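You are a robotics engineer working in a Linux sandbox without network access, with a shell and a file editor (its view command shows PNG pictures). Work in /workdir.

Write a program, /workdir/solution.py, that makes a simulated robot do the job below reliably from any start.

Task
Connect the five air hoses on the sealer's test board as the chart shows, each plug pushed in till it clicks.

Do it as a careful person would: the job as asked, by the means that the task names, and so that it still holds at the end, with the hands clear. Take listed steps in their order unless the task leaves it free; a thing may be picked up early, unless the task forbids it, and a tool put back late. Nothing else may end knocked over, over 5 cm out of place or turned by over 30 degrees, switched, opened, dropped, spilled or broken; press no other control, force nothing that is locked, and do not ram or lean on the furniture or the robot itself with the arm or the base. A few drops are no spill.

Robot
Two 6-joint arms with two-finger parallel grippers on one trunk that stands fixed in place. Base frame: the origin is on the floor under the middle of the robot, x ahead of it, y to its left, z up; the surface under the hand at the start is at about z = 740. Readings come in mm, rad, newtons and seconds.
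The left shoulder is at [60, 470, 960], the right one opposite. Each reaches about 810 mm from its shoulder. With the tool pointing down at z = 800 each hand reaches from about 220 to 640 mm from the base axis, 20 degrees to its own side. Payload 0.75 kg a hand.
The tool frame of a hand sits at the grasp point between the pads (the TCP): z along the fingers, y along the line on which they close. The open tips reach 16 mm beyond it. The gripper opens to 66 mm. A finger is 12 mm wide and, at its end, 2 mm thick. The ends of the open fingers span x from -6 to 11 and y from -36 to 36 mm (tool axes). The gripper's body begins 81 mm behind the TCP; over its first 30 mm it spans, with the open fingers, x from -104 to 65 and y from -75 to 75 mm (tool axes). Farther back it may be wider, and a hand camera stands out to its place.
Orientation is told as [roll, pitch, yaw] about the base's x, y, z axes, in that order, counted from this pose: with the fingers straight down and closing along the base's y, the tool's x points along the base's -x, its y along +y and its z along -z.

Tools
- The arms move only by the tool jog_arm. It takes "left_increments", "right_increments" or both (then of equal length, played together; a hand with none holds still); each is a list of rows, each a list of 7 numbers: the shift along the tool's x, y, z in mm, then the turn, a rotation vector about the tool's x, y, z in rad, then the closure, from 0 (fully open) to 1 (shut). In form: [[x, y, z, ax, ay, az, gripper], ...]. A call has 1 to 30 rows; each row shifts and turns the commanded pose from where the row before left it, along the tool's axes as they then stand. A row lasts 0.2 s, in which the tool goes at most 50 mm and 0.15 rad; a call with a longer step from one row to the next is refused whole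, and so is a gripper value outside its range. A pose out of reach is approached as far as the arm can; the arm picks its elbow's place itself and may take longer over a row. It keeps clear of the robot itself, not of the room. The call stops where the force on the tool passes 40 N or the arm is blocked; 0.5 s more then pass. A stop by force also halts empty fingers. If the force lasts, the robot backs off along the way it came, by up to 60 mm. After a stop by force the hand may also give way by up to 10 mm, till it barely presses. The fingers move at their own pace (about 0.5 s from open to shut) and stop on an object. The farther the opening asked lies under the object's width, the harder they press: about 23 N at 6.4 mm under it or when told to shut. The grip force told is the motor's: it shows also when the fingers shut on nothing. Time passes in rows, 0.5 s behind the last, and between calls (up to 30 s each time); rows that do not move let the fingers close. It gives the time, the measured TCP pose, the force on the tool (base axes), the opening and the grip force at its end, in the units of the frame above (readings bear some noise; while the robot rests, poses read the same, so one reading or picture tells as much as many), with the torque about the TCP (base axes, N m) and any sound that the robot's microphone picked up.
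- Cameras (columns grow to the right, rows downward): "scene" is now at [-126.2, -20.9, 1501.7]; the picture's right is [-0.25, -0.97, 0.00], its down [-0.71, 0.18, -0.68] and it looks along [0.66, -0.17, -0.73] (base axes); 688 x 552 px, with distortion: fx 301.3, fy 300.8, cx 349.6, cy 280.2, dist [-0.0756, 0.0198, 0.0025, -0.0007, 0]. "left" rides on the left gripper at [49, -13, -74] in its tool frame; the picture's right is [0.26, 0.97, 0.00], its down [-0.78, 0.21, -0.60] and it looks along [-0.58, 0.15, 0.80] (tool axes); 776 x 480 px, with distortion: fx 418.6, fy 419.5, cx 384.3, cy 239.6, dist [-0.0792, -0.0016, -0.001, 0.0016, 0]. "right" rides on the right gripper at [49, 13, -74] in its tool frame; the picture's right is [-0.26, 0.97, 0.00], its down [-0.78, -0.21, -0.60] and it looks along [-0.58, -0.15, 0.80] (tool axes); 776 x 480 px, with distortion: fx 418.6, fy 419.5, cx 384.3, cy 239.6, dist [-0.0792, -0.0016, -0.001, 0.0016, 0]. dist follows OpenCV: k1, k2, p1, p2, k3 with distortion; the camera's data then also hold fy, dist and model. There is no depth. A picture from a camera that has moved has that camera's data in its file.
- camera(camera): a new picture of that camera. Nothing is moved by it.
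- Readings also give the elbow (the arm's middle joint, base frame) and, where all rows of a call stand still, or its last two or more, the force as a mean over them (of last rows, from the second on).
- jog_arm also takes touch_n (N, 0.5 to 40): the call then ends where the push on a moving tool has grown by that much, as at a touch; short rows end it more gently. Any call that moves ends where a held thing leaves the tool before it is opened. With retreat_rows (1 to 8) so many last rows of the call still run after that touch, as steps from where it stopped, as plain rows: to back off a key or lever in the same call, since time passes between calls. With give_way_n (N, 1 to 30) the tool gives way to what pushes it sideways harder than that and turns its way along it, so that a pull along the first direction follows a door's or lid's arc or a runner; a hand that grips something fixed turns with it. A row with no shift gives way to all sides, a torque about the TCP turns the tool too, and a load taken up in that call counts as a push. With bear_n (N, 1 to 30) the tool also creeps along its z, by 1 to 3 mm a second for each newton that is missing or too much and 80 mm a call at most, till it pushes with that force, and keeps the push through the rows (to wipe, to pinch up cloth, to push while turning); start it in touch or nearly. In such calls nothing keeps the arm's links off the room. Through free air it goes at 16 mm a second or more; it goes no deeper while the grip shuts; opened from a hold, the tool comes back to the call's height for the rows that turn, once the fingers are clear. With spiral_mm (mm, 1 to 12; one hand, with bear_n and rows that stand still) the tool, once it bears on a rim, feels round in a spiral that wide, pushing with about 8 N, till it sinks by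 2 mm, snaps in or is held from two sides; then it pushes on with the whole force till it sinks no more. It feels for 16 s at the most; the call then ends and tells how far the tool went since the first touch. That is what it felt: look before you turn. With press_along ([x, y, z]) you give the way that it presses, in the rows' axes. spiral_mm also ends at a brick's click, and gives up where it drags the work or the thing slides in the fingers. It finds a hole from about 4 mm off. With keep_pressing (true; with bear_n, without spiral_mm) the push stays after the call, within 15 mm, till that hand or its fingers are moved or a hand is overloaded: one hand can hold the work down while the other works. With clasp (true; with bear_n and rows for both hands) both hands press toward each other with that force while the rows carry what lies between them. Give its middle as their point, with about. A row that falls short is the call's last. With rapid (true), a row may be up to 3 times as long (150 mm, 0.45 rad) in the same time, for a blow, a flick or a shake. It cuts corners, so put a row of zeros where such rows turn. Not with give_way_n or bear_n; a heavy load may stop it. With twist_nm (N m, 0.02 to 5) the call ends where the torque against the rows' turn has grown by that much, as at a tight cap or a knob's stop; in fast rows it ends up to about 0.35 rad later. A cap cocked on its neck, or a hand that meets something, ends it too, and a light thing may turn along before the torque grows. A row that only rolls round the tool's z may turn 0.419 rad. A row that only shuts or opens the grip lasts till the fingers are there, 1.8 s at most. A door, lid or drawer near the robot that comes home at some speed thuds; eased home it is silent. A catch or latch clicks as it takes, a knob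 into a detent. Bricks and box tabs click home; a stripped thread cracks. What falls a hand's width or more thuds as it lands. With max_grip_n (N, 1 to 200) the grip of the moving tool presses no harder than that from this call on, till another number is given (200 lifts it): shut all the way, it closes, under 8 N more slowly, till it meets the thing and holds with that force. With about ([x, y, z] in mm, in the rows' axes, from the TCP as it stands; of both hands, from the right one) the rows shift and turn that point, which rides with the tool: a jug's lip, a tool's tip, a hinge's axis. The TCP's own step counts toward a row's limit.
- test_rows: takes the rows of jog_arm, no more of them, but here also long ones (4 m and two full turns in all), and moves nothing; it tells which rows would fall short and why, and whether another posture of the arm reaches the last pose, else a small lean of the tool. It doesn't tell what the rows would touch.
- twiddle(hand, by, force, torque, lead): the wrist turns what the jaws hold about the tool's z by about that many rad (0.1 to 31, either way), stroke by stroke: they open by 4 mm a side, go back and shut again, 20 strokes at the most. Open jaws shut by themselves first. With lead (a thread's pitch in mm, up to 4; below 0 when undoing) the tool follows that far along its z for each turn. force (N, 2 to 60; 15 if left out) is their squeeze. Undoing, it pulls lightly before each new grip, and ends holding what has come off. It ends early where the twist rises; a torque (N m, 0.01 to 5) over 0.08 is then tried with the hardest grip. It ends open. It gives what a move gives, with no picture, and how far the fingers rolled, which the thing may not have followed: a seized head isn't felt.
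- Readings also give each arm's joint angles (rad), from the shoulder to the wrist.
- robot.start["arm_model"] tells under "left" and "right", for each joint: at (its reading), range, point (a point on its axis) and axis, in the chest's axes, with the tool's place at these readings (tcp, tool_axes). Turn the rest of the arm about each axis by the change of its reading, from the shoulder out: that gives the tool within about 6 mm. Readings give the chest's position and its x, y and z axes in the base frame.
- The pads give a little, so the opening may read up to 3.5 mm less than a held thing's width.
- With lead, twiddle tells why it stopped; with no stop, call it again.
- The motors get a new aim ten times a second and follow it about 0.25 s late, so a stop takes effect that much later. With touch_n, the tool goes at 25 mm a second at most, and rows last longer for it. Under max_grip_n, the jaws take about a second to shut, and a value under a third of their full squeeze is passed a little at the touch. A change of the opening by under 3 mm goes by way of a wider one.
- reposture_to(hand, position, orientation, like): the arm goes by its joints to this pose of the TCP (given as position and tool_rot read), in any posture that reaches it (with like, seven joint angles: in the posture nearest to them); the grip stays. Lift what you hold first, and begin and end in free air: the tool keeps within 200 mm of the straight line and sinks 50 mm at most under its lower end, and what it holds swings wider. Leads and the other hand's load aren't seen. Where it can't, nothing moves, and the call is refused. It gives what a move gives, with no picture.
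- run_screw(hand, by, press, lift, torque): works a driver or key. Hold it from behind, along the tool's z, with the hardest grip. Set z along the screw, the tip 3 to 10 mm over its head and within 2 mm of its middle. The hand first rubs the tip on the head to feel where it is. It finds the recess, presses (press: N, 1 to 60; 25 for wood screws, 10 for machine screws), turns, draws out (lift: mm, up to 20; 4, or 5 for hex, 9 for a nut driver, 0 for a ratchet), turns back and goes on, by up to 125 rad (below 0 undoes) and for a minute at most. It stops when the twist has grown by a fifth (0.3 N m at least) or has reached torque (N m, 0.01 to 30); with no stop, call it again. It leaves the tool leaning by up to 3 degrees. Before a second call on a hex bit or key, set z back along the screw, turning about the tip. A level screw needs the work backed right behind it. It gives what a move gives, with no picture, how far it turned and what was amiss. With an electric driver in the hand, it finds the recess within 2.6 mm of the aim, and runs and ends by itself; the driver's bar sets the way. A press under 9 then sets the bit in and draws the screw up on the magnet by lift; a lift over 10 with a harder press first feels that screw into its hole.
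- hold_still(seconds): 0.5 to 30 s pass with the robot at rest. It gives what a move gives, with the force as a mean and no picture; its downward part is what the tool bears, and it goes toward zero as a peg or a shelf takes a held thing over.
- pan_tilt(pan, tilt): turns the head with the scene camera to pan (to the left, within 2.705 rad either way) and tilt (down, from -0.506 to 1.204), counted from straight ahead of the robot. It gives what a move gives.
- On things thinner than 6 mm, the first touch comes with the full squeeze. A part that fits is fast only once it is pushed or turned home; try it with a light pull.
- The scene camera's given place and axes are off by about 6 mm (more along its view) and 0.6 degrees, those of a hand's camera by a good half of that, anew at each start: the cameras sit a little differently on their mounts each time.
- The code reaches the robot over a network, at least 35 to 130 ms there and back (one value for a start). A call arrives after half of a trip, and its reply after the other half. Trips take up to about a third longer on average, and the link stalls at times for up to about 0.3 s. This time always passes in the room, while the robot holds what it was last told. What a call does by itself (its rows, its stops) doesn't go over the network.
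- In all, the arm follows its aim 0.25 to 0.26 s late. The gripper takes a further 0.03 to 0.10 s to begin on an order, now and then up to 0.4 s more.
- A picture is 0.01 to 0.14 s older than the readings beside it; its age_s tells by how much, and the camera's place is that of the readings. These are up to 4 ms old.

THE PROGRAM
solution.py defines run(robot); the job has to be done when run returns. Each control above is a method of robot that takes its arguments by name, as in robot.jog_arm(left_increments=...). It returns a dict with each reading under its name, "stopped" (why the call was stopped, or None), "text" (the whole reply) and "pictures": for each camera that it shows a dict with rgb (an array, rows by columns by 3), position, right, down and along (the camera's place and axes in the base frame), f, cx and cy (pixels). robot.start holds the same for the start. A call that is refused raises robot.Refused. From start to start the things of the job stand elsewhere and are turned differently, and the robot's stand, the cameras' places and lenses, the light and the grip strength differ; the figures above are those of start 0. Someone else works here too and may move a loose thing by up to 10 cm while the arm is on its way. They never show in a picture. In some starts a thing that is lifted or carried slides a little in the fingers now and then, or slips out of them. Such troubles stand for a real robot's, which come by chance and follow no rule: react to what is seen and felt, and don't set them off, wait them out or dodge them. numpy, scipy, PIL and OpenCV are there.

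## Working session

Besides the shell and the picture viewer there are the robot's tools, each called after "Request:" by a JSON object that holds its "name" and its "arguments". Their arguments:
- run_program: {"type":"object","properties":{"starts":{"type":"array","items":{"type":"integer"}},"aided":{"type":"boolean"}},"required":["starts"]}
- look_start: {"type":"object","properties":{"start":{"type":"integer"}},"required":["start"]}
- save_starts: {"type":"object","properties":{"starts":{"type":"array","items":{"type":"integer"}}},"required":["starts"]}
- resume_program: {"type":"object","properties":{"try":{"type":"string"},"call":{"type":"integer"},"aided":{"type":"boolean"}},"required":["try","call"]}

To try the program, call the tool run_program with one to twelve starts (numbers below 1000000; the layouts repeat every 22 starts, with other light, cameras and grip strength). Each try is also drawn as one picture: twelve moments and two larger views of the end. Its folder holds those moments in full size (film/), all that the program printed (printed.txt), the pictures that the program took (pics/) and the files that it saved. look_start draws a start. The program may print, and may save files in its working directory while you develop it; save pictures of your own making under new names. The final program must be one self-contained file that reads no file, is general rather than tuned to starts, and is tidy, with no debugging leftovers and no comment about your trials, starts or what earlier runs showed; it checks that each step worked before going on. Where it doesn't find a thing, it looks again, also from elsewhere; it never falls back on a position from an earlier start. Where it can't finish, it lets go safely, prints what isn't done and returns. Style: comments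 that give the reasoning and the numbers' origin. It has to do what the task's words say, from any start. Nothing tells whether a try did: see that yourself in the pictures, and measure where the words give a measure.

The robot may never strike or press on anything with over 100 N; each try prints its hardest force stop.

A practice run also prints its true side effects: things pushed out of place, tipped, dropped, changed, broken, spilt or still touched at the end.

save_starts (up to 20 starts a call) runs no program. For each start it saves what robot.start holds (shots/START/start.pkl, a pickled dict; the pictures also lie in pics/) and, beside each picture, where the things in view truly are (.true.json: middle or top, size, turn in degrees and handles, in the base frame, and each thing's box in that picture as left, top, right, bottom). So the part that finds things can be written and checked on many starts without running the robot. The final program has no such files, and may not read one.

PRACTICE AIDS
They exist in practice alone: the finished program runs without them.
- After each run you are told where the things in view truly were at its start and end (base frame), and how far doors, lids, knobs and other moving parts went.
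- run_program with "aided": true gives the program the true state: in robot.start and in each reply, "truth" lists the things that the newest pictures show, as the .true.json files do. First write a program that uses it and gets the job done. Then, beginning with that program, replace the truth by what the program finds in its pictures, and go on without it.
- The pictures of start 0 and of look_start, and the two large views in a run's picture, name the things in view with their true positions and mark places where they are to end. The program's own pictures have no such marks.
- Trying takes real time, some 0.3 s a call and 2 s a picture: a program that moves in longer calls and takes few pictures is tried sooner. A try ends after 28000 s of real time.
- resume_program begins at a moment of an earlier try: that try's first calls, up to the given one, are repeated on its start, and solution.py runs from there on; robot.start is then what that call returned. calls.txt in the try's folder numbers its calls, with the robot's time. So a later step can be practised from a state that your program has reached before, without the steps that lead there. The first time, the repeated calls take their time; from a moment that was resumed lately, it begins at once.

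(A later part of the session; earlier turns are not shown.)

```bash
cd /workdir; sed -n 1,420p dev/src/i_job.py
```

```text
# ---------------------------------------------------------------------------
# The robot at the bench: getting about, looking, and calibrating the arms.
# ---------------------------------------------------------------------------

# Views of the board that calibrate the right arm (the left one's are mirrored):
# y on the board, distance, pitch and heading.  They span the postures of the job.
CALIBRATION_VIEWS = ((-110, 300, -10, 15), (-90, 220, -20, -75), (-60, 200, 10, -30),
                     (-80, 210, 35, 0), (-120, 210, 30, 60), (-80, 200, 0, 90), (-60, 220, -30, 75))


class Station:
    def __init__(self, robot):
        self.link = Link(robot)
        self.arms = [Arm(self.link, side) for side in SIDES]
        self.arm = None     # the arm that is out over the table; the other one is parked
        self.bench = self.clutter = None

    def park(self, arm):
        home = postures(arm.side, pose(DOWN, SHOULDERS[arm.side] + [290, 0, 50]))[0]
        path = self.bench and self.bench.route(arm, home)
        arm.follow(path or list(np.linspace(arm.joints, home, 5)[1:]), 0.8)
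        arm.take_aim()

    def travel(self, arm, joints, vias=(), tether=None):
        if self.arm not in (arm, None):
            self.park(self.arm)
        self.arm = arm
        path = self.bench.route(arm, joints, vias, tether)
        if not path:
            raise Mishap("no clear way for the arm")
        arm.follow(path, 1.0 if arm.hold is None else 0.8)
        # A lag far beyond friction's means that the robot has cut the aim short somewhere.
        lag = arm.aim_joints - arm.joints - FRICTION_LEADS.mean(0)
        LOG('  travel', arm.side, len(path), np.round(joints / DEG), 'lag', np.round(1e3 * lag))
        if not arm.aim_known or np.abs(lag[[0, 1, 2, 4]]).max() > 0.04:
            arm.take_aim()
            arm.follow([joints], 0.5)

    def let_go(self, arm, way):
        """Opens the fingers and draws the hand back this way (tool axes), as far as there is room."""
        arm.hold = None
        arm.set_jaws(max(arm.jaws, GRASP_OPENING))
        path = arm.straight(arm.tool @ pose(None, way))
        least = min(0, self.bench.room(arm, arm.joints, GRASP_OPENING)) - 1
        arm.follow(list(itertools.takewhile(
            lambda joints: self.bench.room(arm, joints, GRASP_OPENING) > least, path)), 0.4)

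    def look(self, arm):
        view = arm.look()
        self.clutter.note(view)
        return view

    def prepare(self):
        for arm in self.arms:
            self.park(arm)
        board = find_board(self.link.picture("scene"))
        for pan in (0.0, -0.3, 0.3):
            if board is None:
                self.link.call("pan_tilt", pan=pan, tilt=0.85)
                board = find_board(self.link.picture("scene"))
        if board is None:
            raise Mishap("the test board was not found")
        LOG('board', board[:3, 3])
        self.bench = Bench(board)
        self.clutter = Clutter(self.bench)
        for arm in self.arms:
            self.calibrate(arm)

    def sight_board(self, arm, view):
        """Fits the board in a hand's picture and learns from it; gives the fit or None."""
        joints, board = arm.joints, self.bench.board

        def camera(errors):
            return arm.tool_at(joints, errors) @ arm.mount(errors)

        slopes = arm.slopes(camera)
        cov = 1.5 * slopes @ arm.error_cov @ slopes.T + spread(0.4 * DEG, 2)
        fit = Fit(view, board_edges, inverse(view.frame) @ board, cov, np.eye(4)).run()
        LOG('  ', SHOW('board', view, fit), 'board', fit.share, int(fit.support), fit.step[:3] / DEG, fit.step[3:])
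        if fit.share < 0.35 or fit.support < 60:
            return None
        arm.learn(camera, board @ inverse(fit.frame), 4 * fit.cov + spread(0.05 * DEG, 0.3))
        view.frame = camera(arm.errors)
        return fit

    def calibrate(self, arm):
        """The readings are off by degrees, so the arm's errors are found by looking at the board."""
        sense, views = SIDES[arm.side], []
        for y, distance, pitch, heading in 2 * CALIBRATION_VIEWS:
            target = apply(self.bench.board, [-20, sense * y, 40])
            joints = viewpoint(self.bench, arm, target, distance, pitch * DEG, sense * heading * DEG)
            if joints is not None and len(arm.sightings) < len(CALIBRATION_VIEWS):
                self.travel(arm, joints)
                views.append(arm.look())
                if self.sight_board(arm, views[-1]):
                    self.clutter.note(views[-1])
        if len(arm.sightings) < 4:
            raise Mishap(f"the {arm.side} camera does not find the board")
        view = views[0]
        view.rgb, view.open[:] = finger_silhouette(views), 1
        fit = Fit(view, lambda eye: finger_edges(FULL_OPENING, eye), inverse(arm.mount()),
                  spread(0.2 * DEG, 1.5), np.eye(4)).run()
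        if fit.share > 0.4:
            arm.learn(arm.mount, inverse(fit.frame), 4 * fit.cov + spread(0.1 * DEG, 0.4))
        LOG(SHOW('fingers', view, fit), 'fingers', fit.share, fit.step[3:], arm.errors / np.r_[[DEG] * 8, [1] * 6, [DEG] * 3, 1, 1, 1])


# ---------------------------------------------------------------------------
# One plug into one socket.
# ---------------------------------------------------------------------------

MOST_PUSH = 20.0   # N; the click takes about 10
LIGHT_GRIP, FULL_GRIP = 3, 200   # N
ATTEMPTS = 6       # grasps for one socket, before the other hoses get their turn


class Connection:
    """Brings a loose plug of a hose into a socket.  `near` is where to begin looking for it."""

    def __init__(self, station, hose, socket, near):
        self.station, self.bench = station, station.bench
        self.colour, self.length, self.socket, self.near = hose.colour, hose.length, socket, near
        self.mouth = self.bench.mouth(socket)
        # The bends over both plugs take up some 50 mm of the hose.
        self.tether = next((Tether(self.bench.mouth(other) + 20 * EZ, hose.length - 50)
                            for other in hose.sockets if other in self.bench.seated), None)
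        # The arm that inserts the first plug lays the second one on its own side.
        second_side = "left" if SOCKETS[hose.sockets[1]][1] > SOCKETS[socket][1] else "right"
        self.planner = Planner(self.bench, station.arms, socket, self.tether,
                               SIDES if self.tether else [second_side])
        self.other_end = None   # where the hose's other plug is, roughly
        self.shunned = []       # places at which a plug has resisted

    @property
    def arm(self):
        return self.station.arm

    def make(self):
        for _ in range(ATTEMPTS):
            grasp = self.search()
            self.near = grasp.plug[:3, 3]
            self.shunned.append(self.near)
            try:
                grasp = self.hover(grasp)
                self.other_end = self.tether.anchor if self.tether else apply(grasp.plug, -self.length * EZ)
                if self.deliver(self.pick(grasp)):
                    self.station.let_go(self.arm, -50 * EZ)
                    self.bench.add_plug(self.socket)
                    SAY('IN', self.socket, SHOW('in', self.arm.look()))
                    return
            except Mishap as mishap:
                self.report(mishap)
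            self.free_hand()
        raise Mishap("too many attempts")

    def report(self, mishap):
        print(f"{self.colour} hose to {self.socket}: {mishap}")

    def hose_gaps(self, points):
        return self.station.clutter.gaps(points, self.colour)

    # -- finding and grasping the plug --

    def search(self):
        """Looks over the table, outward from `near`, till it sees a plug that can be grasped."""
        unseen = apply(self.bench.board, MAP[20::25, 20::25].reshape(-1, 3) + 12 * EZ)
        unseen = unseen[self.bench.gaps(unseen) > 2]
        around = 25 * np.array([EX, -EX, EY, -EY])
        best, patience, near, second_looks = None, 4, self.near, []
        while len(unseen) and patience:
            target = unseen[np.argmin(norm(unseen - near))]
            unseen = unseen[norm(unseen - target) > 45]
            # The arm on the target's side looks; within 120 mm of the middle, the one that is out.
            arm = min(self.station.arms, key=lambda a: SIDES[a.side] * target[1] - 240 * (a is self.arm))
            joints = viewpoint(self.bench, arm, target, 310, -20 * DEG)
            if joints is None:
                continue
            self.station.travel(arm, joints)
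            if arm.jaws != FULL_OPENING:
                arm.set_jaws(FULL_OPENING)
            view = self.station.look(arm)
            unseen = unseen[[not (view.shows(view.project(place + around)).all()
                                  and in_plain_sight(view, self.bench, place)) for place in unseen]]
            fits = loose_plugs(view, self.bench, self.colour)
            LOG(' ', SHOW('search ' + self.colour, view, *fits), 'search', np.round(target[:2]), [(np.round(f.pose[:3, 3]), np.round(f.pose[:3, 2], 1), round(f.share, 2)) for f in fits])
            for fit in fits:
                place, grasp = fit.pose[:3, 3], self.planner.grasp(fit.pose)
                doubt = 40 * max(0, 0.42 - fit.share)
                if (doubt or grasp is None) and all(norm(place - other) > 25 for other in second_looks):
                    second_looks.append(place)   # it is seen better in the middle of a picture
                    near, unseen = place, np.r_[unseen, [place]]
                elif not self.tether:
                    near = apply(fit.pose, -self.length * EZ)   # its other end, should this one not do
                if grasp is None:
                    continue
                doubt += 3 * sum(norm(place - other) < 20 for other in self.shunned)
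                if not self.tether:   # a hose that lies by the plug, or over its neck, may come along
                    doubt += 2 * (self.hose_gaps(apply(fit.pose, np.outer(range(-70, 20, 5), EZ))).min() < 12)
                if best is None or grasp.cost + doubt < best.cost:
                    best = grasp._replace(cost=grasp.cost + doubt)
                if not doubt and (self.tether or grasp.cost < min(self.planner.ease.values()) + 2.5):
                    patience = 1
            patience -= best is not None
        if best is None:
            raise Mishap("no plug found that can be grasped")
        return best

    def hover(self, grasp):
        """Goes over the plug and looks again: someone may have moved it.  Gives the grasp."""
        for last in (False, False, True):
            arm, joints = grasp.arm, hover_posture(self.bench, grasp)
            LOG(' pick', arm.side, self.colour, grasp.plug[:3, 3], grasp.plug[:3, 2], 'slant', grasp.slant / DEG, 'lean', grasp.lean / DEG, 'along', grasp.along, grasp.opening, 'cost', grasp.cost)
            arm.jaws = LOOK_OPENING
            self.station.travel(arm, joints)
            view = self.station.look(arm)
            fit = fit_loose_plug(view, self.bench, self.colour, grasp.plug, 6)
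            LOG('  ', SHOW('plug ' + self.colour, view, fit), 'plug', fit.share, fit.found, fit.pose[:3, 3], fit.pose[:3, 2] / DEG)
            if not fit.found:
                raise Mishap("the plug does not lie where it was seen")
            turned = fit.pose[:3, 2] @ grasp.plug[:3, 2] < np.cos((30 if last else 14) * DEG)
            grasp = grasp._replace(plug=fit.pose)
            if not turned and hover_posture(self.bench, grasp) is not None:
                return grasp
            grasp = self.planner.grasp(fit.pose)
            if grasp is None:
                break
        raise Mishap("no grasp suits the plug")

    def pick(self, grasp):
        """Grasps the plug after a last look from close by, and lifts it; gives the colours beside it."""
        arm = self.arm
        arm.jaws = grasp.opening
        arm.follow(arm.straight(backed(grasp_pose(self.bench, grasp)[0], 28)), 0.5)
        view = self.station.look(arm)
        fit = fit_plug(view, self.colour, grasp.plug, spread([0.1, 0.08, 0.001], [2, 2.5, 2.5]))
        LOG('  ', SHOW('close ' + self.colour, view, fit), 'close', fit.share, fit.found, fit.pose[:3, 3], fit.pose[:3, 2] / DEG)
        if not fit.found:
            raise Mishap("the plug is no longer under the hand")
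        # Fingertips that stay over another hose cannot pinch it along with the plug.
        crowded = self.hose_gaps(apply(fit.pose, grasp.along * EZ)) < grasp.opening / 2 + 5
        tool, bite = grasp_pose(self.bench, grasp._replace(plug=fit.pose), 3.3 * crowded)
        joints = nearby_posture(arm, tool, arm.joints)
        if joints is None or self.bench.room(arm, joints, grasp.opening) < -3:
            raise Mishap("the hand has no room at the plug")
        for distance in (19, 9):
            arm.creep(backed(tool, distance))
        # A leaning hand stands on one finger; a light push lets it sink as the jaws shut.
        sink = 0.5 * (grasp.opening - 2 * SLEEVE_RADIUS) * abs(np.tan(grasp.lean))
        arm.creep(backed(tool, 0.3 - sink), push=0)
        LOG('   down', 'CROWDED' * int(crowded), (inverse(arm.tool) @ fit.pose)[:3, 3], (inverse(tool) @ fit.pose)[:3, 3], arm.link.readings[arm.side + '_force'])
        # By stages, so that the plug is nudged to the middle first.
        arm.set_jaws(*[opening for opening in (16, 12, 0) if opening < grasp.opening - 3])
        LOG('   shut', arm.opening, arm.link.readings[arm.side + '_finger_force'], arm.link.readings[arm.side + '_force'])
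        arm.hold = planned_hold(grasp.slant, grasp.along) @ pose(None, (bite + sink - FULL_BITE) * EX)
        self.check_grip()
        arm.follow(arm.straight(backed(tool, 35)), 0.3)
        view = arm.look()
        self.sight_held_plug(view)
        return colours_beside(view, arm.tool @ arm.hold, self.colour)

    def check_grip(self):
        if self.arm.opening < 3.5:   # the stem, the thinnest part of a plug, reads 4.5
            self.arm.hold = None
            raise Mishap("the plug is not in the fingers")

    def sight_held_plug(self, view):
        """Measures how the plug sits in the fingers: it may slide and pivot there."""
        arm = self.arm
        self.check_grip()
        for scale in (1, 2.5):
            cov = spread([0.025, 0.09 * scale, 0.001], [1.5 * scale, 0.7, 2.5 * scale])
            fit = fit_plug(view, self.colour, arm.tool @ arm.hold, cov, ANY_CHANGE)
            if fit.found and fit.share > 0.35:
                break
        if fit.found:
            arm.hold = inverse(arm.tool) @ fit.pose
        LOG('  ', SHOW('held ' + self.colour, view, fit), 'held', fit.share, fit.found, 'w', arm.opening, arm.hold[:3, 3], slant_of(arm.hold) / DEG)
        if not fit.found:
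            raise Mishap("the plug is not seen in the fingers")

    def held_by_sleeve(self):
        """Whether the sleeve, which reads 12.5 to 13 mm, is between the pads, and nothing else."""
        return 11.5 < self.arm.opening < 14 and abs(along_of(self.arm.hold)) < 9

    def firmly_held(self):
        """Whether the plug lies well within the pads, at an angle with which it can be inserted."""
        slant = slant_of(self.arm.hold)
        bite = 5 * abs(np.cos(slant)) - apply(inverse(self.arm.hold), FINGER_TIP.mean(0))[0]
        LOG('   firm', self.arm.opening, bite, along_of(self.arm.hold))
        return (self.held_by_sleeve() and bite > FIRM_BITE - 2
                and INSERTING_SLANTS[0] < slant < INSERTING_SLANTS[1])

    # -- setting it down again --

    def set_down(self, regrip):
        """Sets the plug on the table, still in the fingers; tells whether there was a place for that."""
        arm = self.arm
        self.check_grip()
        found = self.planner.setting_down(arm, self.other_end, self.hose_gaps, regrip)
        if found is None:
            return False
        tool, above = found
        SAY('re' if regrip else 'lay', self.socket, (tool @ arm.hold)[:3, 3], (tool @ arm.hold)[:3, 2] / DEG)
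        self.station.travel(arm, above, tether=self.tether)
        arm.follow(arm.straight(shifted(tool, 10 * EZ)), 0.4)
        arm.creep(tool, push=0.3)
        LOG('   set', arm.tool[:3, 3] - tool[:3, 3], arm.link.readings[arm.side + '_force'])
        self.check_grip()
        self.near = tool[:3, 3]
        return True

    def regrip(self):
        """Brings the grip to the best slant; tells whether that could be tried.

        The plug is held lightly on the table, and pivots between the pads as the hand tips over."""
        arm = self.arm
        if (self.planner.ease[arm] == np.inf or slant_of(arm.hold) < 0 or not self.held_by_sleeve()
                or not self.set_down(regrip=True)):
            return False
        held = arm.tool @ arm.hold
        plug = lying([*held[:2, 3], TABLE_Z + SLEEVE_RADIUS], np.arctan2(held[1, 2], held[0, 2]))
        arm.hold = planned_hold(BEST_SLANT, along_of(arm.hold))
        tool = plug @ inverse(arm.hold)
        try:
            arm.limit_grip(LIGHT_GRIP)
            LOG('   light', arm.opening, arm.link.readings[arm.side + '_finger_force'], arm.link.readings[arm.side + '_force'])
            arm.follow(arm.straight(tool), 0.4)
            LOG('   tipped', arm.tool[:3, 3] - tool[:3, 3], arm.opening, arm.link.readings[arm.side + '_force'], arm.hold[:3, 3])
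            arm.creep(tool, push=5)   # slides the pads down to a full bite
            LOG('   pressed', arm.tool[:3, 3] - tool[:3, 3], arm.opening, arm.link.readings[arm.side + '_force'])
        finally:
            arm.limit_grip(FULL_GRIP)
        arm.follow(arm.straight(backed(tool, 35)), 0.3)
        self.sight_held_plug(arm.look())
        return True

    def free_hand(self):
        """Lays down what is still held, where the inserting arm can take it, and draws the hand back."""
        try:
            if self.arm.hold is not None:
                self.set_down(regrip=False)
        except Mishap as mishap:
            self.report(mishap)
        if self.arm.jaws < LOOK_OPENING:
            self.near = self.arm.tool[:3, 3]
            self.station.let_go(self.arm, HOVER * TOWARD_CAMERA)

    # -- carrying and inserting it --

    def deliver(self, neighbours):
        """Carries the held plug to the socket and inserts it; tells whether it is home."""
        arm, untangled = self.arm, self.tether is not None
        for _ in range(5):
            entry = self.firmly_held() and best_entry(entries(self.bench, arm, arm.hold, self.mouth),
                                                      arm.joints)
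            if not entry:
                if not self.regrip():
                    return False
            elif not untangled:
                self.lift_clear(neighbours)
                untangled = True
            else:
                LOG(' carry', self.socket, entry.heading / DEG, entry.cost)
                # Coming from the front keeps the hose off the other sockets.
                front = apply(self.bench.board, [PLATE[0][0] - 30, SOCKETS[self.socket][1], 0])
                in_line = self.mouth - norm(front - self.mouth) * about(2, entry.heading)[:, 0]
                self.station.travel(arm, entry.joints, (front, in_line), self.tether)
                if self.insert(entry.heading):
                    return True
                if self.firmly_held():
                    return False
        return False

    def lift_clear(self, neighbours):
        """Lifts the whole hose out from among the others, to hang over the place for its other end.

        A hose that lay across it would else be scooped up onto the board."""
        arm, outward = self.arm, -SIDES[self.arm.side]
        spot = self.mouth + (self.length - 10) * about(2, outward * 125 * DEG)[:, 0]
        top = pose(facing(outward * 60 * DEG, 0), [*spot[:2], TABLE_Z + self.length + 45])
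        top = top @ pose(None, 45 * EX)   # the hose hangs about this far from the fingers
        joints = min(arm.postures(top), key=lambda q: turning_cost(arm.joints, q) + awkwardness(q), default=None)
        if joints is None:
            raise Mishap("the hose cannot be lifted clear")
        self.station.travel(arm, joints)
        self.other_end = spot
        view = arm.look()
        self.sight_held_plug(view)
        LOG(' top', top[:3, 3], spot, neighbours, colours_beside(view, arm.tool @ arm.hold, self.colour), SHOW('top', arm.link.picture('scene')))
        if neighbours & colours_beside(view, arm.tool @ arm.hold, self.colour):
            raise Mishap("another hose has come along")

    def tip(self):
        return apply(self.arm.tool @ self.arm.hold, PLUG_TIP * EZ)

    def sight_socket(self):
        """Measures the held plug and the socket in one picture; gives the socket's mouth."""
        view = self.arm.look()
        fit = self.station.sight_board(self.arm, view)
        self.sight_held_plug(view)
        return apply(view.frame @ fit.frame, SOCKETS[self.socket]) if fit else self.mouth

    def insert(self, heading):
        """Inserts the held plug, beginning before the socket; tells whether it is home."""
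        arm, mouth = self.arm, self.sight_socket()
        if not self.firmly_held():
            return False
        arm.creep(over_mouth(mouth, heading, arm.hold, 17))
        # The camera is least sure of distance, and puts the mouth about half a mm too far off.
        for before in (0.8, 0.8, 2.8, -1.5):
            if not self.firmly_held():
                break
            arm.creep(over_mouth(mouth, heading, arm.hold, 10))
            aim = self.sight_socket() - before * about(2, heading)[:, 0]
            LOG('   try', -before, 0)
            for height in (6.5, 4, 3, 2.5):
                arm.creep(over_mouth(aim, heading, arm.hold, height))
                LOG('    over', self.tip() - aim)
```

```bash
cd /workdir; sed -n 420,500p dev/src/i_job.py; cat dev/src/h_planning.py
```

```text
                LOG('    over', self.tip() - aim)
                if height < 5 and norm((self.tip() - aim)[:2]) < 1:
                    break
            if self.push_home(aim, heading):
                return True
            mouth = self.sight_socket()
            depth = mouth[2] - self.tip()[2]
            LOG('   MISS depth', depth)
            if depth > SEAT_DEPTH - 1 or (depth > 4 and self.push_home(mouth, heading)):
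                return True
            for _ in range(8):   # out again, straight and gently
                if self.tip()[2] < mouth[2] + 4:
                    arm.creep(shifted(arm.tool, 4 * EZ), push=-1 - max(depth, 0) / 2)
        return False

    def push_home(self, mouth, heading):
        """Pushes straight down, some 2 N harder at each step; tells whether the plug clicked."""
        arm, push, heard = self.arm, 0.0, ""
        depth = mouth[2] - self.tip()[2]
        for _ in range(25):
            push, heard = arm.creep(over_mouth(mouth, heading, arm.hold, -depth - 2), max(push, 0) + 1)
            depth = mouth[2] - self.tip()[2]
            LOG('    push', self.tip() - mouth, push, arm.opening, heard)
            # On the collar's rim the tip seems 2 mm deep at the most, as the pads give.
            on_rim = push > 5.5 and depth < 3.2
            if on_rim or push > MOST_PUSH or depth > SEAT_DEPTH + 4 or arm.opening < 9 or "snap" in heard:
                break
        if "snap" in heard:   # a light pull shows whether it is fast
            arm.creep(shifted(arm.tool, EZ), push=-5)
            LOG('    pull', depth - mouth[2] + self.tip()[2])
        arm.creep(arm.tool, push=0)
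        return "snap" in heard and mouth[2] - self.tip()[2] > depth - 2.5


# ---------------------------------------------------------------------------
# The job.
# ---------------------------------------------------------------------------

Hose = namedtuple("Hose", "colour sockets length")
# The chart's five lines, with each hose's free length.  The valve end goes in first,
# so that the other end stays on the open table; inner sockets come before outer ones.
CHART = (Hose("black", ("valve P", "regulator OUT"), 252),
         Hose("blue", ("valve A", "kicker UP"), 312),
         Hose("green", ("valve D", "gate OPEN"), 312),
         Hose("red", ("valve B", "kicker DOWN"), 312),
         Hose("yellow", ("valve C", "gate SHUT"), 312))


def connect(station, hose):
    near = apply(station.bench.board, [-200, 0, 0])
    for socket in hose.sockets:
        if socket not in station.bench.seated:
            LOG('==', hose.colour, socket, station.link.readings['time_s'])
            connection = Connection(station, hose, socket, near)
            connection.make()
            trailing = connection.other_end - connection.mouth
            near = connection.mouth + unit(trailing) * min(norm(trailing), hose.length - 40)


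def run(robot):
    station = Station(robot)
    try:
        station.prepare()
        for hose in 2 * CHART:   # a hose that gave trouble gets a second turn
            try:
                connect(station, hose)
            except Mishap as mishap:
                print(f"{hose.colour} hose: {mishap}")
                LOG('MISHAP', mishap)
    except Mishap as mishap:
        print(mishap)
    if station.arm is not None:
        station.park(station.arm)
    SHOW('end', station.link.picture('scene'))
    seated = station.bench.seated if station.bench else set()
    missing = [f"{hose.colour} hose to {socket}"
               for hose in CHART for socket in hose.sockets if socket not in seated]
    print("Not done: " + ", ".join(missing) if missing else "All five hoses are connected.")


# ---------------------------------------------------------------------------
# Choosing where to look from, how to grasp, and from which side to insert.
#
# A lying plug is grasped aslant, its tip toward the hand's camera.  The same
# grasp then holds it upright, with the hand sloping down toward the socket and
# the camera low enough to see both the tip and the socket's mouth.
# ---------------------------------------------------------------------------

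GRASP_OPENING = 24.0   # 5 mm of play at each side of the sleeve, yet narrow among other hoses
LOOK_OPENING = 40.0    # wide enough to see a plug between the fingers from the hovering hand
TOWARD_CAMERA = unit([0.5, 0, -0.87])   # backing off this way keeps a plug in the picture
HOVER = 70.0
# The angles between fingers and plug, with what each costs.  The flattest leaves the
# gripper's body 35 mm over the table.  Those over 78 degrees, and the one with the tail
# toward the camera, only serve to fetch a plug that lies awkwardly.
BEST_SLANT = 57 * DEG
SLANTS = {BEST_SLANT: 0.0, 65 * DEG: 0.3, 73 * DEG: 0.9, 90 * DEG: 0.3, 108 * DEG: 1.0, -90 * DEG: 1.0}
INSERTING_SLANTS = 32 * DEG, 78 * DEG
LEANS = np.array([0, 10, -10, 20, -20, 28, -28]) * DEG   # about the plug's axis
# Where along the plug the fingers shut, from what opening, and at what cost: beside
# a block there may only be room for narrow jaws, or at the ferrule or the stem.
PINCHES = ((0, GRASP_OPENING, 0.0), (0, 18, 1.5), (-21, 14, 3.0), (21, 11, 4.0))
FULL_BITE, FIRM_BITE = 6.5, 4.5   # how far the fingertips pass the plug's axis
MOST_SPIN = 3.6   # rad; spinning the hand farther would wind the hose round the fingers

Grasp = namedtuple("Grasp", "plug slant lean along opening arm joints cost", defaults=(None, None, 0))
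Entry = namedtuple("Entry", "cost heading joints")


def facing(heading, pitch):
    """Tool axes: the fingers tipped forward from straight down, toward a heading."""
    return about(2, heading) @ about(1, -pitch) @ DOWN


def backed(tool, distance):
    return tool @ pose(None, distance * TOWARD_CAMERA)


def awkwardness(joints):
    """A nearly straight wrist or elbow makes small moves of the tool inexact."""
    return (5 * max(0, 0.4 - abs(joints[4])) + 4 * max(0, 0.8 - joints[2])
            + 0.05 * (abs(joints[3]) + abs(joints[5])))


def turning_cost(start, goal):
    turn = goal - start
    return np.inf if abs(turn[3] + turn[5]) > MOST_SPIN else 0.15 * np.abs(turn[3:]).sum()


def nearby_posture(arm, tool, joints):
    """The posture for this pose that a short straight move from `joints` gives, or None."""
    reached = arm.straight(tool, joints)[-1]
    miss = step_between(arm.tool_at(reached), tool)
    return reached if norm(miss[3:]) < 3 and norm(miss[:3]) < 5 * DEG else None


def viewpoint(bench, arm, target, distance, pitch, heading=None):
    """A posture, near the given pitch and heading, from which the camera sees the target."""
    sight = apply(arm.mount(), distance * unit([0, -0.33, 1]))   # just above the fingertips
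    options = []
    for turn, tip in itertools.product(np.arange(-180, 180, 15) * DEG, np.arange(-50, 50, 10) * DEG):
        axes = facing(turn, tip)
        for joints in arm.postures(pose(axes, target - axes @ sight)):
            off_wish = 3 * abs(tip - pitch) + (0.3 * abs(turn) if heading is None
                                               else 2 * abs(wrap(turn - heading)))
            options.append((off_wish + 0.3 * (awkwardness(joints) + norm(joints - arm.joints)), joints))
    return next((joints for _, joints in sorted(options, key=lambda option: option[0])
                 if bench.room(arm, joints, FULL_OPENING, hoses=True) > 30), None)


def planned_hold(slant, along=0):
    """The plug's pose in the tool frame, with the fingertips' lower corner at full bite.

    Its x axis points to the side of the hand."""
    depth = (FULL_BITE - 5 * abs(np.cos(slant))) / abs(np.sin(slant))
    axes = about(1, slant) @ about(2, np.pi * (slant < 0))
    return pose(axes, FINGER_TIP.mean(0) - depth * EZ - along * axes[:, 2])


def slant_of(hold):
    return np.arctan2(hold[0, 2], hold[2, 2])


def along_of(hold):
    """Where along a held plug the pads are."""
    return apply(inverse(hold), planned_hold(BEST_SLANT)[:3, 3])[2]


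def grasp_pose(bench, grasp, clearance=0.0):
    """The tool's pose on a lying plug, and its bite with the fingertips this far off the ground."""
    leaning = grasp.plug @ pose(about(2, grasp.lean))
    tool = leaning @ inverse(planned_hold(grasp.slant, grasp.along))
    tips = np.concatenate([on_finger(FINGER_TIP, sign, grasp.opening + 2) for sign in (1, -1)])
    ground = grasp.plug[2, 3] - max(SLEEVE_RADIUS, bench.gaps(grasp.plug[None, :3, 3])[0])
    short = max(0, ground + clearance - apply(tool, tips)[:, 2].min()) / leaning[2, 0]
    return shifted(tool, short * leaning[:3, 0]), FULL_BITE - short


def hover_posture(bench, grasp):
    """The posture from which this grasp begins, or None if the hand has no room for it."""
    arm, tool = grasp.arm, grasp_pose(bench, grasp)[0]
    joints = arm.polish(grasp.joints, tool)
    for distance in (0, 25, HOVER):
        joints = nearby_posture(arm, backed(tool, distance), joints)
        opening = LOOK_OPENING if distance == HOVER else grasp.opening
        if joints is None or bench.room(arm, joints, opening) < 0:
            return None
    return joints


def over_mouth(mouth, heading, hold, height, before=0.0):
    """The tool's pose with the held plug upright and its tip this high over a mouth."""
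    ahead = about(2, heading)[:, 0]
    plug = pose(axes_from(-EZ, -ahead), mouth - before * ahead + (height + PLUG_TIP) * EZ)
    return plug @ inverse(hold)


def entries(bench, arm, hold, mouth):
    """The headings with which a plug in this hold can be inserted, and the postures before it."""
    found = []
    for heading in np.arange(-90, 91, 10) * DEG:
        home = over_mouth(mouth, heading, hold, -SEAT_DEPTH)
        for joints in arm.postures(home):
            joints = arm.polish(joints, home)
            if bench.room(arm, joints, GRASP_OPENING) < 1:
                continue
            before = nearby_posture(arm, over_mouth(mouth, heading, hold, 24, 25), joints)
            if before is not None and bench.room(arm, before, GRASP_OPENING, hold) > 1:
                cramped = max(0, 12 - bench.room(arm, joints, GRASP_OPENING, hoses=True))
                found.append(Entry(awkwardness(joints) + abs(heading) + 0.1 * cramped, heading, before))
    return found


def best_entry(options, joints):
    """The cheapest entry that can follow a posture, or None."""
    options = [entry._replace(cost=entry.cost + turning_cost(joints, entry.joints)) for entry in options]
    return min((entry for entry in options if entry.cost < np.inf),
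               key=lambda entry: entry.cost, default=None)


class Planner:
    """Plans the way of a plug into one socket."""

    REGRIP, PASS = 2.5, 3.0   # the costs of shifting the grip, and of laying the plug down

    def __init__(self, bench, arms, socket, tether, favoured):
        """`favoured` are the sides whose arms may insert the plug without causing more work later."""
        self.bench, self.arms, self.tether = bench, arms, tether
        self.later = {arm: self.PASS * (arm.side not in favoured) for arm in arms}
        self.entries = {(arm, slant): entries(bench, arm, planned_hold(slant), bench.mouth(socket))
                        for arm in arms for slant in SLANTS if 0 < slant < INSERTING_SLANTS[1]}
        self.ease = {arm: min((entry.cost for entry in self.entries[arm, BEST_SLANT]), default=np.inf)
                     + self.later[arm] for arm in arms}
        self.inserter = min(arms, key=self.ease.get)

    def sequel(self, grasp, bite):
        """What it costs to get from a grasp into the socket."""
        entry = best_entry(self.entries.get((grasp.arm, grasp.slant), []), grasp.joints)
        if entry and bite > FIRM_BITE and grasp.along == 0:
            return entry.cost + self.later[grasp.arm]
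        return self.REGRIP + min(self.ease[grasp.arm] if grasp.slant > 0 else np.inf,
                                 self.PASS + self.ease[self.inserter])

    def grasp(self, plug):
        """The best grasp of a lying plug, or None."""
        options = []
        for slant, lean, (along, opening, cost) in itertools.product(SLANTS, LEANS, PINCHES):
            tool, bite = grasp_pose(self.bench, Grasp(plug, slant, lean, along, opening))
            cost += SLANTS[slant] + 6 * abs(lean)
            reached = [Grasp(plug, slant, lean, along, opening, arm, joints)
                       for arm in self.arms if bite > 0 for joints in arm.postures(tool)]
            options += [grasp._replace(cost=cost + awkwardness(grasp.joints) + self.sequel(grasp, bite))
                        for grasp in reached]
        return next((grasp for grasp in sorted(options, key=lambda grasp: grasp.cost)
                     if hover_posture(self.bench, grasp) is not None), None)

    def resting_places(self, arm, taker, other_end, hose_gaps):
        """Poses for the held plug on bare table, within easy reach of `taker`; the best first.

        The plug should point away from the hose's other end, with little slack between,
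        or the hose springs it round."""
        places = apply(self.bench.board, list(itertools.product(
            range(TABLE_FRONT + 55, PLATE[0][0] - 40, 12), range(-480, 481, 20), [SLEEVE_RADIUS])))
        away = (places - other_end)[:, :2]
        costs = (np.maximum(32 - hose_gaps(places), 0) / 4 + norm(places - arm.tool[:3, 3]) / 500
                 + np.abs(norm((places - SHOULDERS[taker.side])[:, :2]) - 420) / 120
                 + np.maximum(190 - norm(away), 0) / 80
                 + np.maximum(280 - places[:, 0], 0) / 20)   # nearer, the robot's platform is in the way
        spots = [(cost + turn ** 2, place, np.arctan2(way[1], way[0]) + turn)
                 for cost, place, way in zip(costs, places, away) for turn in np.arange(-60, 61, 20) * DEG
                 if not self.tether or norm(way) < self.tether.reach]
        return (lying(place, heading) for _, place, heading in sorted(spots, key=lambda spot: spot[0]))

    def setting_down(self, arm, other_end, hose_gaps, regrip):
        """The tool's pose to set the held plug on the table and the posture over it, or None.

        With `regrip` the hand must have room there to tip over to the best slant."""
        slant = slant_of(arm.hold)
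        slant = np.sign(slant) * np.clip(abs(slant), BEST_SLANT, max(SLANTS))
        hold = pose(planned_hold(slant)[:3, :3], arm.hold[:3, 3])
        for plug in self.resting_places(arm, arm if regrip else self.inserter, other_end, hose_gaps):
            tool = plug @ inverse(hold)
            for joints in arm.postures(tool):
                if turning_cost(arm.joints, joints) + awkwardness(joints) > 2:
                    continue
                lowest = np.r_[fingers_at(GRASP_OPENING), apply(arm.hold, [PLUG_TIP * EZ])]
                tool = shifted(tool, max(0, 0.5 - self.bench.gaps(apply(tool, lowest)).min()) * EZ)
                joints = arm.polish(joints, tool)
                above = nearby_posture(arm, shifted(tool, 35 * EZ), joints)
                if (above is not None and self.bench.room(arm, joints, GRASP_OPENING) > 0
                        and (not regrip or self.can_regrip(arm, plug, joints))):
                    return tool, above
        return None

    def can_regrip(self, arm, plug, joints):
        """Whether the hand can tip to the best slant and a little more, lift the plug and insert it."""
        tool = plug @ inverse(planned_hold(BEST_SLANT - 4 * DEG))
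        for distance in (0, 35):
            joints = nearby_posture(arm, backed(tool, distance), joints)
            if joints is None or awkwardness(joints) > 0.6 or self.bench.room(arm, joints, GRASP_OPENING) < 0:
                return False
        return best_entry(self.entries[arm, BEST_SLANT], joints) is not None
```

```bash
cd /workdir; cat dev/src/e_arm.py dev/src/f_bench.py
```

```text
# Friction lets each joint rest anywhere between these leads of its aim over its
# angle (rad): the first shows after a move in its minus sense, the second after plus.
FRICTION_LEADS = 1e-3 * np.array([[-3.5, -35, -17, -9, -8, -6], [3.5, 3, 3, 5, 11, 5]])
# N mm per rad of lead, measured by pressing the fingertips on the table.
STIFFNESS = 1e3 * np.array([200, 190, 330, 40, 120, 20])
ROW_MM, ROW_RAD = 45.0, 0.14   # a little under jog_arm's limits
FULL_OPENING = 66.0

# Standard deviations of what calibration finds: joint zeros, the arm's stand
# (tilt, shift), three link lengths and the camera's mount (turn, shift).
CALIBRATION_SPREAD = np.r_[np.array([2, 1.5, 1.5, 4, 2.5, 2.5]) * DEG, [0.2 * DEG] * 2, 9, 9, 3,
                           [1.0] * 3, [0.4 * DEG] * 3, 3, 3, 5]


class Mishap(Exception):
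    """A step did not go as it should."""


class Link:
    """The robot and its newest readings."""

    def __init__(self, robot):
        self.robot, self.readings = robot, robot.start

    def call(self, name, **arguments):
        try:
            self.readings = getattr(self.robot, name)(**arguments)
        except self.robot.Refused as refusal:
            raise Mishap(f"{name} was refused: {refusal}") from refusal
        return self.readings

    def picture(self, camera):
        return View(self.robot.camera(camera=camera)["pictures"][camera])


class Arm:
    """One arm.  Joint angles are the motors'; poses are true ones, by the calibration."""

    def __init__(self, link, side):
        self.link, self.side = link, side
        self.errors = np.zeros(len(CALIBRATION_SPREAD))
        self.error_cov = np.diag(CALIBRATION_SPREAD ** 2)
        self.sightings = []
        self.leads = FRICTION_LEADS.copy()
        self.read()
        self.aim, self.aim_joints, self.aim_known = self.told_tool, self.joints, False
        self.jaws = FULL_OPENING
        self.hold = None   # the pose of a held plug in the tool frame
        self.told_mount = inverse(self.told_tool) @ link.picture(side).frame

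    def read(self):
        readings = {key[len(self.side) + 1:]: value for key, value in self.link.readings.items()
                    if key.startswith(self.side + "_")}
        turn = Rotation.from_euler("xyz", readings["tool_rot"]).as_matrix()
        self.told_tool = pose(turn @ DOWN, readings["position"])
        self.opening = readings["gripper_width"]
        # The pose is read more finely than the joints are, so it corrects them.
        joints = np.delete(readings["joint angles"], 2)
        self.joints = joints + joint_step(self.side, joints, chain(self.side, joints)[0],
                                          self.told_tool)

    # -- the calibrated model --

    def tool_at(self, joints, errors=None):
        errors = self.errors if errors is None else errors
        shoulder = SHOULDERS[self.side]
        tool = shifted(chain(self.side, joints + errors[:6], errors[11:14])[0], -shoulder)
        return pose(about(0, errors[6]) @ about(1, errors[7]), shoulder + errors[8:11]) @ tool

    def mount(self, errors=None):
        return self.told_mount @ nudge((self.errors if errors is None else errors)[14:])

    @property
    def tool(self):
        return self.tool_at(self.joints)

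    def polish(self, joints, tool):
        for _ in range(4):
            joints = joints + joint_step(self.side, joints + self.errors[:6],
                                         self.tool_at(joints), tool)
        return joints

    def postures(self, tool):
        """Joint angles within range that give this pose to a few mm, the nearest first."""
        found = [joints - self.errors[:6]
                 for joints in postures(self.side, shifted(tool, -self.errors[8:11]))]
        found = [q for q in found if np.all((q > JOINT_LOW) & (q < JOINT_HIGH))]
        return sorted(found, key=lambda q: norm(q - self.joints))

    def slopes(self, predict):
        """How the pose predict(errors) is nudged by each of the errors."""
        now = predict(self.errors)
        steps = 1e-3 * np.diag(CALIBRATION_SPREAD)
        return np.array([step_between(now, predict(self.errors + step))
                         for step in steps]).T / steps.diagonal()

    def learn(self, predict, seen, cov):
        """Adds the sighting that predict(errors) is the pose `seen`, and solves anew."""
        self.sightings.append((predict, seen, np.linalg.inv(cov)))
        for _ in range(3):
            normal = np.diag(CALIBRATION_SPREAD ** -2.0)
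            pull = -normal @ self.errors
            for model, measured, weight in self.sightings:
                rows, miss = self.slopes(model), step_between(model(self.errors), measured)
                normal = normal + rows.T @ weight @ rows
                pull = pull + rows.T @ weight @ miss
            self.error_cov = np.linalg.inv(normal)
            self.errors = self.errors + self.error_cov @ pull

    def look(self):
        view = self.link.picture(self.side)
        view.frame = self.tool @ self.mount()
        mask_fingers(view, self.mount(), self.opening)
        return view

    # -- moving --

    def take_aim(self):
        """Rows add to an aim that cannot be read; reposture_to sets it to a known pose."""
        self.aim_joints = self.joints + FRICTION_LEADS.mean(0)
        self.aim = chain(self.side, self.aim_joints)[0]
        turn = Rotation.from_matrix(self.aim[:3, :3] @ DOWN).as_euler("xyz")
        try:
            self.link.call("reposture_to", hand=self.side, position=self.aim[:3, 3].tolist(),
                           orientation=turn.tolist(), like=np.insert(self.joints, 2, 0).tolist())
            self.aim_known = True
        except Mishap:
            self.aim_known = False
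        self.read()
        LOG('take_aim', self.side, self.aim_known, 1e3 * (self.aim_joints - self.joints))

    def send(self, aims, pace=1.0, openings=(), **options):
        """Leads the aim through these joint angles; gives what was heard meanwhile."""
        rows = []
        for goal in aims:
            start = self.aim_joints
            whole = step_between(self.aim, chain(self.side, goal)[0])
            count = max(norm(whole[:3]) / ROW_RAD, norm(whole[3:]) / ROW_MM,
                        np.abs(goal - start).max() / 0.25, 0.01) / pace
            for share in np.linspace(0, 1, int(np.ceil(count)) + 1)[1:]:
                ahead = chain(self.side, start + share * (goal - start))[0]
                size = np.inf
                while size > 1.05:
                    step = step_between(self.aim, ahead)
                    size = max(norm(step[:3]) / ROW_RAD, norm(step[3:]) / ROW_MM, 1e-6)
                    step /= np.ceil(size / 1.05)
                    self.aim = self.aim @ nudge(step)
                    rows.append([*step[3:], *step[:3]])
            self.aim_joints = goal
        rows = [(*row, self.jaws) for row in rows] + [(0,) * 6 + (width,) for width in openings]
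        rows = [[float(v) for v in (*row[:6], 1 - row[6] / FULL_OPENING)] for row in rows]
        heard = ""
        for first in range(0, len(rows), 30):
            options[self.side + "_increments"] = rows[first:first + 30]
            reply = self.link.call("jog_arm", **options)
            self.read()
            heard += str(reply.get("heard") or "")
            NOTE(reply)
            if reply["stopped"]:
                self.take_aim()
                raise Mishap(f"the {self.side} arm was stopped: {reply['stopped']}")
        return heard

    def lead_for(self, change, least):
        """The lead over friction for joints that are to move by `change`."""
        low, high = self.leads
        return (low + high) / 2 + (high - low) / 2 * np.clip(change / least, -1, 1)

    def follow(self, path, pace=1.0):
        """Moves through these joint angles, with the aim leading by what friction holds back."""
        before = [self.joints] + list(path[:-1])
        self.send([q + self.lead_for(q - last, 0.004) for q, last in zip(path, before)], pace)

    def set_jaws(self, *openings):
        self.jaws = openings[-1]
        self.send([], openings=openings)

    def limit_grip(self, force):
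        self.send([], openings=[self.jaws] * 2, max_grip_n=force)

    def straight(self, tool, start=None):
        """Joint angles along the straight way to a pose, as far as the joints' ranges go."""
        path = [self.joints if start is None else start]
        first = self.tool_at(path[0])
        whole = step_between(first, tool)
        count = 1 + int(max(norm(whole[3:]) / 20, norm(whole[:3]) / 0.1))
        for share in np.linspace(0, 1, count + 1)[1:]:
            joints = self.polish(path[-1], blend(first, tool, share))
            path.append(np.clip(joints, JOINT_LOW - 0.08, JOINT_HIGH + 0.08))
        return path[1:]

    def creep(self, tool, push=None):
        """A short, exact move; in touch with something, `push` N bear straight down on it.

        An aim that is just set lower would push aslant, as the joints are unequally soft.
        Gives the push that the arm's lag shows afterwards, and what was heard."""
        start, goal = self.joints, self.polish(self.joints, tool)
        rows = jacobian(self.side, start + self.errors[:6], apply(tool, 11 * EZ))[3:]
        lever = np.maximum(norm(rows.T), 60)
        lead, per_newton = self.lead_for(goal - start, 0.3 / lever), -rows[2] / STIFFNESS
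        heard = self.send([goal + lead + (push or 0) * per_newton], pace=0.15)
        lag = self.aim_joints - self.joints
        if push is None:   # friction changes with the posture: learn it from joints that slid
            for joint in np.flatnonzero(np.abs(self.joints - start) * lever > 0.8):
                cell = int(self.joints[joint] > start[joint]), joint
                seen = FRICTION_LEADS[cell] + np.clip(lag[joint] - FRICTION_LEADS[cell], -0.02, 0.02)
                self.leads[cell] += 0.6 * (seen - self.leads[cell])
        return rows[2] @ (lag - lead) / (rows[2] @ per_newton), heard


# ---------------------------------------------------------------------------
# Keeping clear: the hand is a cloud of points, and what it may hit are boxes.
# ---------------------------------------------------------------------------

FAR = 5000
TABLE_Z = 740.0
TABLE_FRONT, TABLE_SIDE = -300, 620   # the table's edges, in the board frame
# The chart leans back from just behind the plate; it may stand anywhere along it.
CHART_STEPS = [((x, -FAR, 0), (FAR, FAR, z)) for x, z in ((112, 50), (132, 110), (160, 280))]
BOARD_FITTINGS = [((32, 6, 44), (74, 48, 57)),          # the gauge
                  ((-20, -92, 8), (4, 54, 37)),         # the solenoids
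                  ((20, 260, 8), (36, 300, 32)), ((20, -300, 8), (36, -260, 32))]   # piston rods
# The robot's platform and its arms' feet, in the base frame, as test_rows shows them.
ROBOT_BODY = np.array([((-FAR, -FAR, -FAR), (175, FAR, 833)),
                       ((-FAR, 370, 0), (150, 570, 990)), ((-FAR, -570, 0), (150, -370, 990))])

# Cuts through a finger (z, its two sides in x, its inside and back in y) and the
# boxes of rail, camera, motor and the block beside it, in the tool frame.
FINGER_CUTS = np.array([[-75, -20, 22, 6, 26], [-48, -23, 28, 5, 26], [-34, -18, 22, 4, 22],
                        [-15, -11, 15, 3, 18], [16, -1.9, 8.1, 0, 2]])
HAND_BOXES = [((-35, -75, -103), (33, 75, -75)), ((33, -24, -92), (65, 24, -70)),
              ((-45, -30, -230), (35, 30, -103)), ((-108, -25, -145), (-55, 25, -95))]
FOREARM_RADIUS = 35


def box_surface(low, high, spacing=14):
    lines = [np.linspace(a, b, int((b - a) / spacing) + 2) for a, b in zip(low, high)]
    points = np.array(list(itertools.product(*lines)))
    return points[np.any((points == low) | (points == high), 1)]


def finger_surface():
    levels = np.r_[16, 12, np.arange(7, -76, -8)]
    back, front, inner, outer = (np.interp(levels, FINGER_CUTS[:, 0], c) for c in FINGER_CUTS.T[1:])
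    return np.concatenate([np.c_[x, y, levels]
                           for x in (back, (back + front) / 2, front) for y in (inner, outer)])


HAND_BODY = np.concatenate([box_surface(*box) for box in HAND_BOXES])
FINGER_SURFACE = finger_surface()


def fingers_at(opening):
    return np.concatenate([on_finger(FINGER_SURFACE, sign, opening) for sign in (1, -1)])


def gaps(points, boxes):
    """For each point, how far it is at least from the nearest box; below 0 inside."""
    points, boxes = points.T.astype(np.float32)[:, None], boxes.T.astype(np.float32)[..., None]
    return np.maximum(boxes[:, 0] - points, points - boxes[:, 1]).max(0).min(0)


class Bench:
    """The table with the board, and the plugs that are seated in it."""

    def __init__(self, board):
        self.board, self.to_board = board, inverse(board)
        self.seated = set()
        boxes = [((-FAR, -FAR, -FAR), (FAR, FAR, 0)), PLATE, *CHART_STEPS, *BOARD_FITTINGS]
        boxes += [block[:2] for block in BLOCKS.values()]
        boxes += [(np.add(mouth, (-9, -9, -8)), np.add(mouth, (9, 9, 0))) for mouth in SOCKETS.values()]
        self.solid = np.array(boxes, float)
        self.with_hoses = self.solid

    def add_plug(self, socket):
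        self.seated.add(socket)
        plug = np.add(SOCKETS[socket], [[(-7, -7, 0), (7, 7, SLEEVE_HALF - PLUG_TAIL)]])
        self.solid = np.concatenate([self.solid, plug])
        # A hose rises some 30 mm from its plug before it bends over.
        self.with_hoses = np.concatenate([self.with_hoses, plug + [(0, 0, 0), (0, 0, 30)]])

    def mouth(self, socket):
        return apply(self.board, SOCKETS[socket])

    def seated_along(self, eye, place):
        """Whether the line of sight to a place meets a seated plug."""
        return any(norm(np.cross(self.mouth(socket) + SLEEVE_HALF * EZ - eye, unit(place - eye))) < 14
                   for socket in self.seated)

    def gaps(self, points, hoses=False):
        return gaps(apply(self.to_board, points), self.with_hoses if hoses else self.solid)

    def room(self, arm, joints, opening, hold=None, hoses=False):
        """How much room the arm has to spare in this posture.

        The fingertips may go right up to things; the rest keeps up to 7 mm off,
        as an error of a degree or two in the hand's lean moves it that much."""
        tool, (told, pivots, _) = arm.tool_at(joints), chain(arm.side, joints)
        points = np.concatenate([fingers_at(opening), HAND_BODY])
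        margin = np.minimum(7, 0.1 * (16 - points[:, 2]) - 2)
        if hold is not None:
            points = np.concatenate([points, apply(hold, np.outer([0, 12, PLUG_TIP], EZ))])
            margin = np.r_[margin, SLEEVE_RADIUS, SLEEVE_RADIUS, 0]
        stand = arm.errors[8:11]
        forearm = np.linspace(pivots[2], tool[:3, 3] - HAND * tool[:3, 2], 8)
        # The robot shuns its own body by its readings, and truly meets it by the calibration.
        nearest = np.min([self.gaps(apply(tool, points), hoses),
                          gaps(apply(tool, points) - stand, ROBOT_BODY),
                          gaps(apply(told, points), ROBOT_BODY)], 0)
        return min((nearest - margin).min(), self.gaps(forearm).min() - FOREARM_RADIUS)

    def route(self, arm, goal, vias=(), tether=None):
        """A clear path of joint angles to the goal, or None.

        It goes by way of one of the places in `vias`, the earlier ones preferred, or else directly."""
        opening = max(arm.opening, arm.jaws)
        first, last = arm.tool[:3, 3], arm.tool_at(goal)[:3, 3]
        needed = min(2, *(self.room(arm, q, opening, arm.hold) - 3 for q in (arm.joints, goal)))
        ways = [(first, via, last) for via in vias] + [(first, last)]
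        best, lowest = None, np.inf
        for (rank, way), rise, unbend in itertools.product(enumerate(ways), (0, 35, 70, 120, 180), (0, 1)):
            corners = np.array([first, *way, last])
            corners[1:-1, 2] = max(first[2], last[2]) + rise
            if arm.hold is not None and abs(first[2] - last[2]) > 170:   # a hose is lifted or laid out
                corners[1, 2], corners[2:-1, 2] = first[2] + rise, last[2] + rise
            path = path_along(arm, corners, goal, unbend)
            cost = 400 * rank + rise + 20 * np.abs(np.diff([arm.joints, *path], axis=0)).sum()
            if tether:
                cost += hose_strain(tether, np.array([arm.tool_at(joints) for joints in path]))
            for joints in path:
                if cost >= lowest or (room := self.room(arm, joints, opening, arm.hold)) < needed:
                    break
                cost += (40 * max(0, 10 - room)
                         + 2 * max(0, 25 - self.room(arm, joints, opening, arm.hold, hoses=True)))
            else:
                if cost < lowest:
                    best, lowest = path, cost
        return best


# A hose whose other plug is seated: where it is fixed, and how far from there the hand may go.
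Tether = namedtuple("Tether", "anchor reach")


def hose_strain(tether, tools):
    """The cost of taking a hose's end through these tool poses.

    Going too far pulls the plug from the fingers.  If the anchor passes under the hand from
    one side to the other, the hose winds round the fingers and gets between plug and socket."""
    to_anchor, sideways = tether.anchor - tools[:, :3, 3], tools[:, :3, 1]
    bearing = np.unwrap(np.arctan2(np.sum(to_anchor * sideways, 1),
                                   np.sum(to_anchor * np.cross(sideways, EZ), 1)))
    return 5 * np.maximum(norm(to_anchor) - tether.reach, 0).sum() + 2000 * (abs(bearing[-1]) > np.pi)


def path_along(arm, corners, goal, unbend):
    """Joint angles that take the TCP up, across and down through these corners.

    The wrist's joints turn evenly on the way across, so no singular posture makes
    them spin, and the three big joints keep the TCP on its line.  With `unbend`
    the wrist straightens meanwhile, and the hand swings less widely."""
    legs = norm(np.diff(corners, axis=0)) + 1e-3
    across = np.r_[0, 0, np.cumsum(legs[1:-1]) / legs[1:-1].sum(), 1]
    turn = goal - arm.joints
    sweep = np.abs(turn[3:]).max() + unbend * abs(goal[4] + arm.joints[4])
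    joints, path = arm.joints.copy(), []
    for k, leg in enumerate(legs):
        count = int(np.ceil(max(leg / 35, sweep * (across[k + 1] - across[k]) / 0.13) - 0.05))
        for part in np.linspace(0, 1, count + 1)[1:]:
            share = across[k] + part * (across[k + 1] - across[k])
            joints[3:] = (arm.joints + share * turn)[3:]
            joints[4] *= 1 - unbend * np.sin(np.pi * share)
            for _ in range(3):
                place = arm.tool_at(joints)[:3, 3]
                rows = jacobian(arm.side, joints + arm.errors[:6], place)[3:, :3]
                miss = corners[k] + part * (corners[k + 1] - corners[k]) - place
                change = np.linalg.solve(rows.T @ rows + 900 * np.eye(3), rows.T @ miss)
                joints[:3] = np.clip(joints[:3] + np.clip(change, -0.1, 0.1),
                                     JOINT_LOW[:3], JOINT_HIGH[:3])
            path.append(joints.copy())
    return path + list(np.linspace(joints, goal, 2 + int(np.abs(goal - joints).max() / 0.06))[1:])
```

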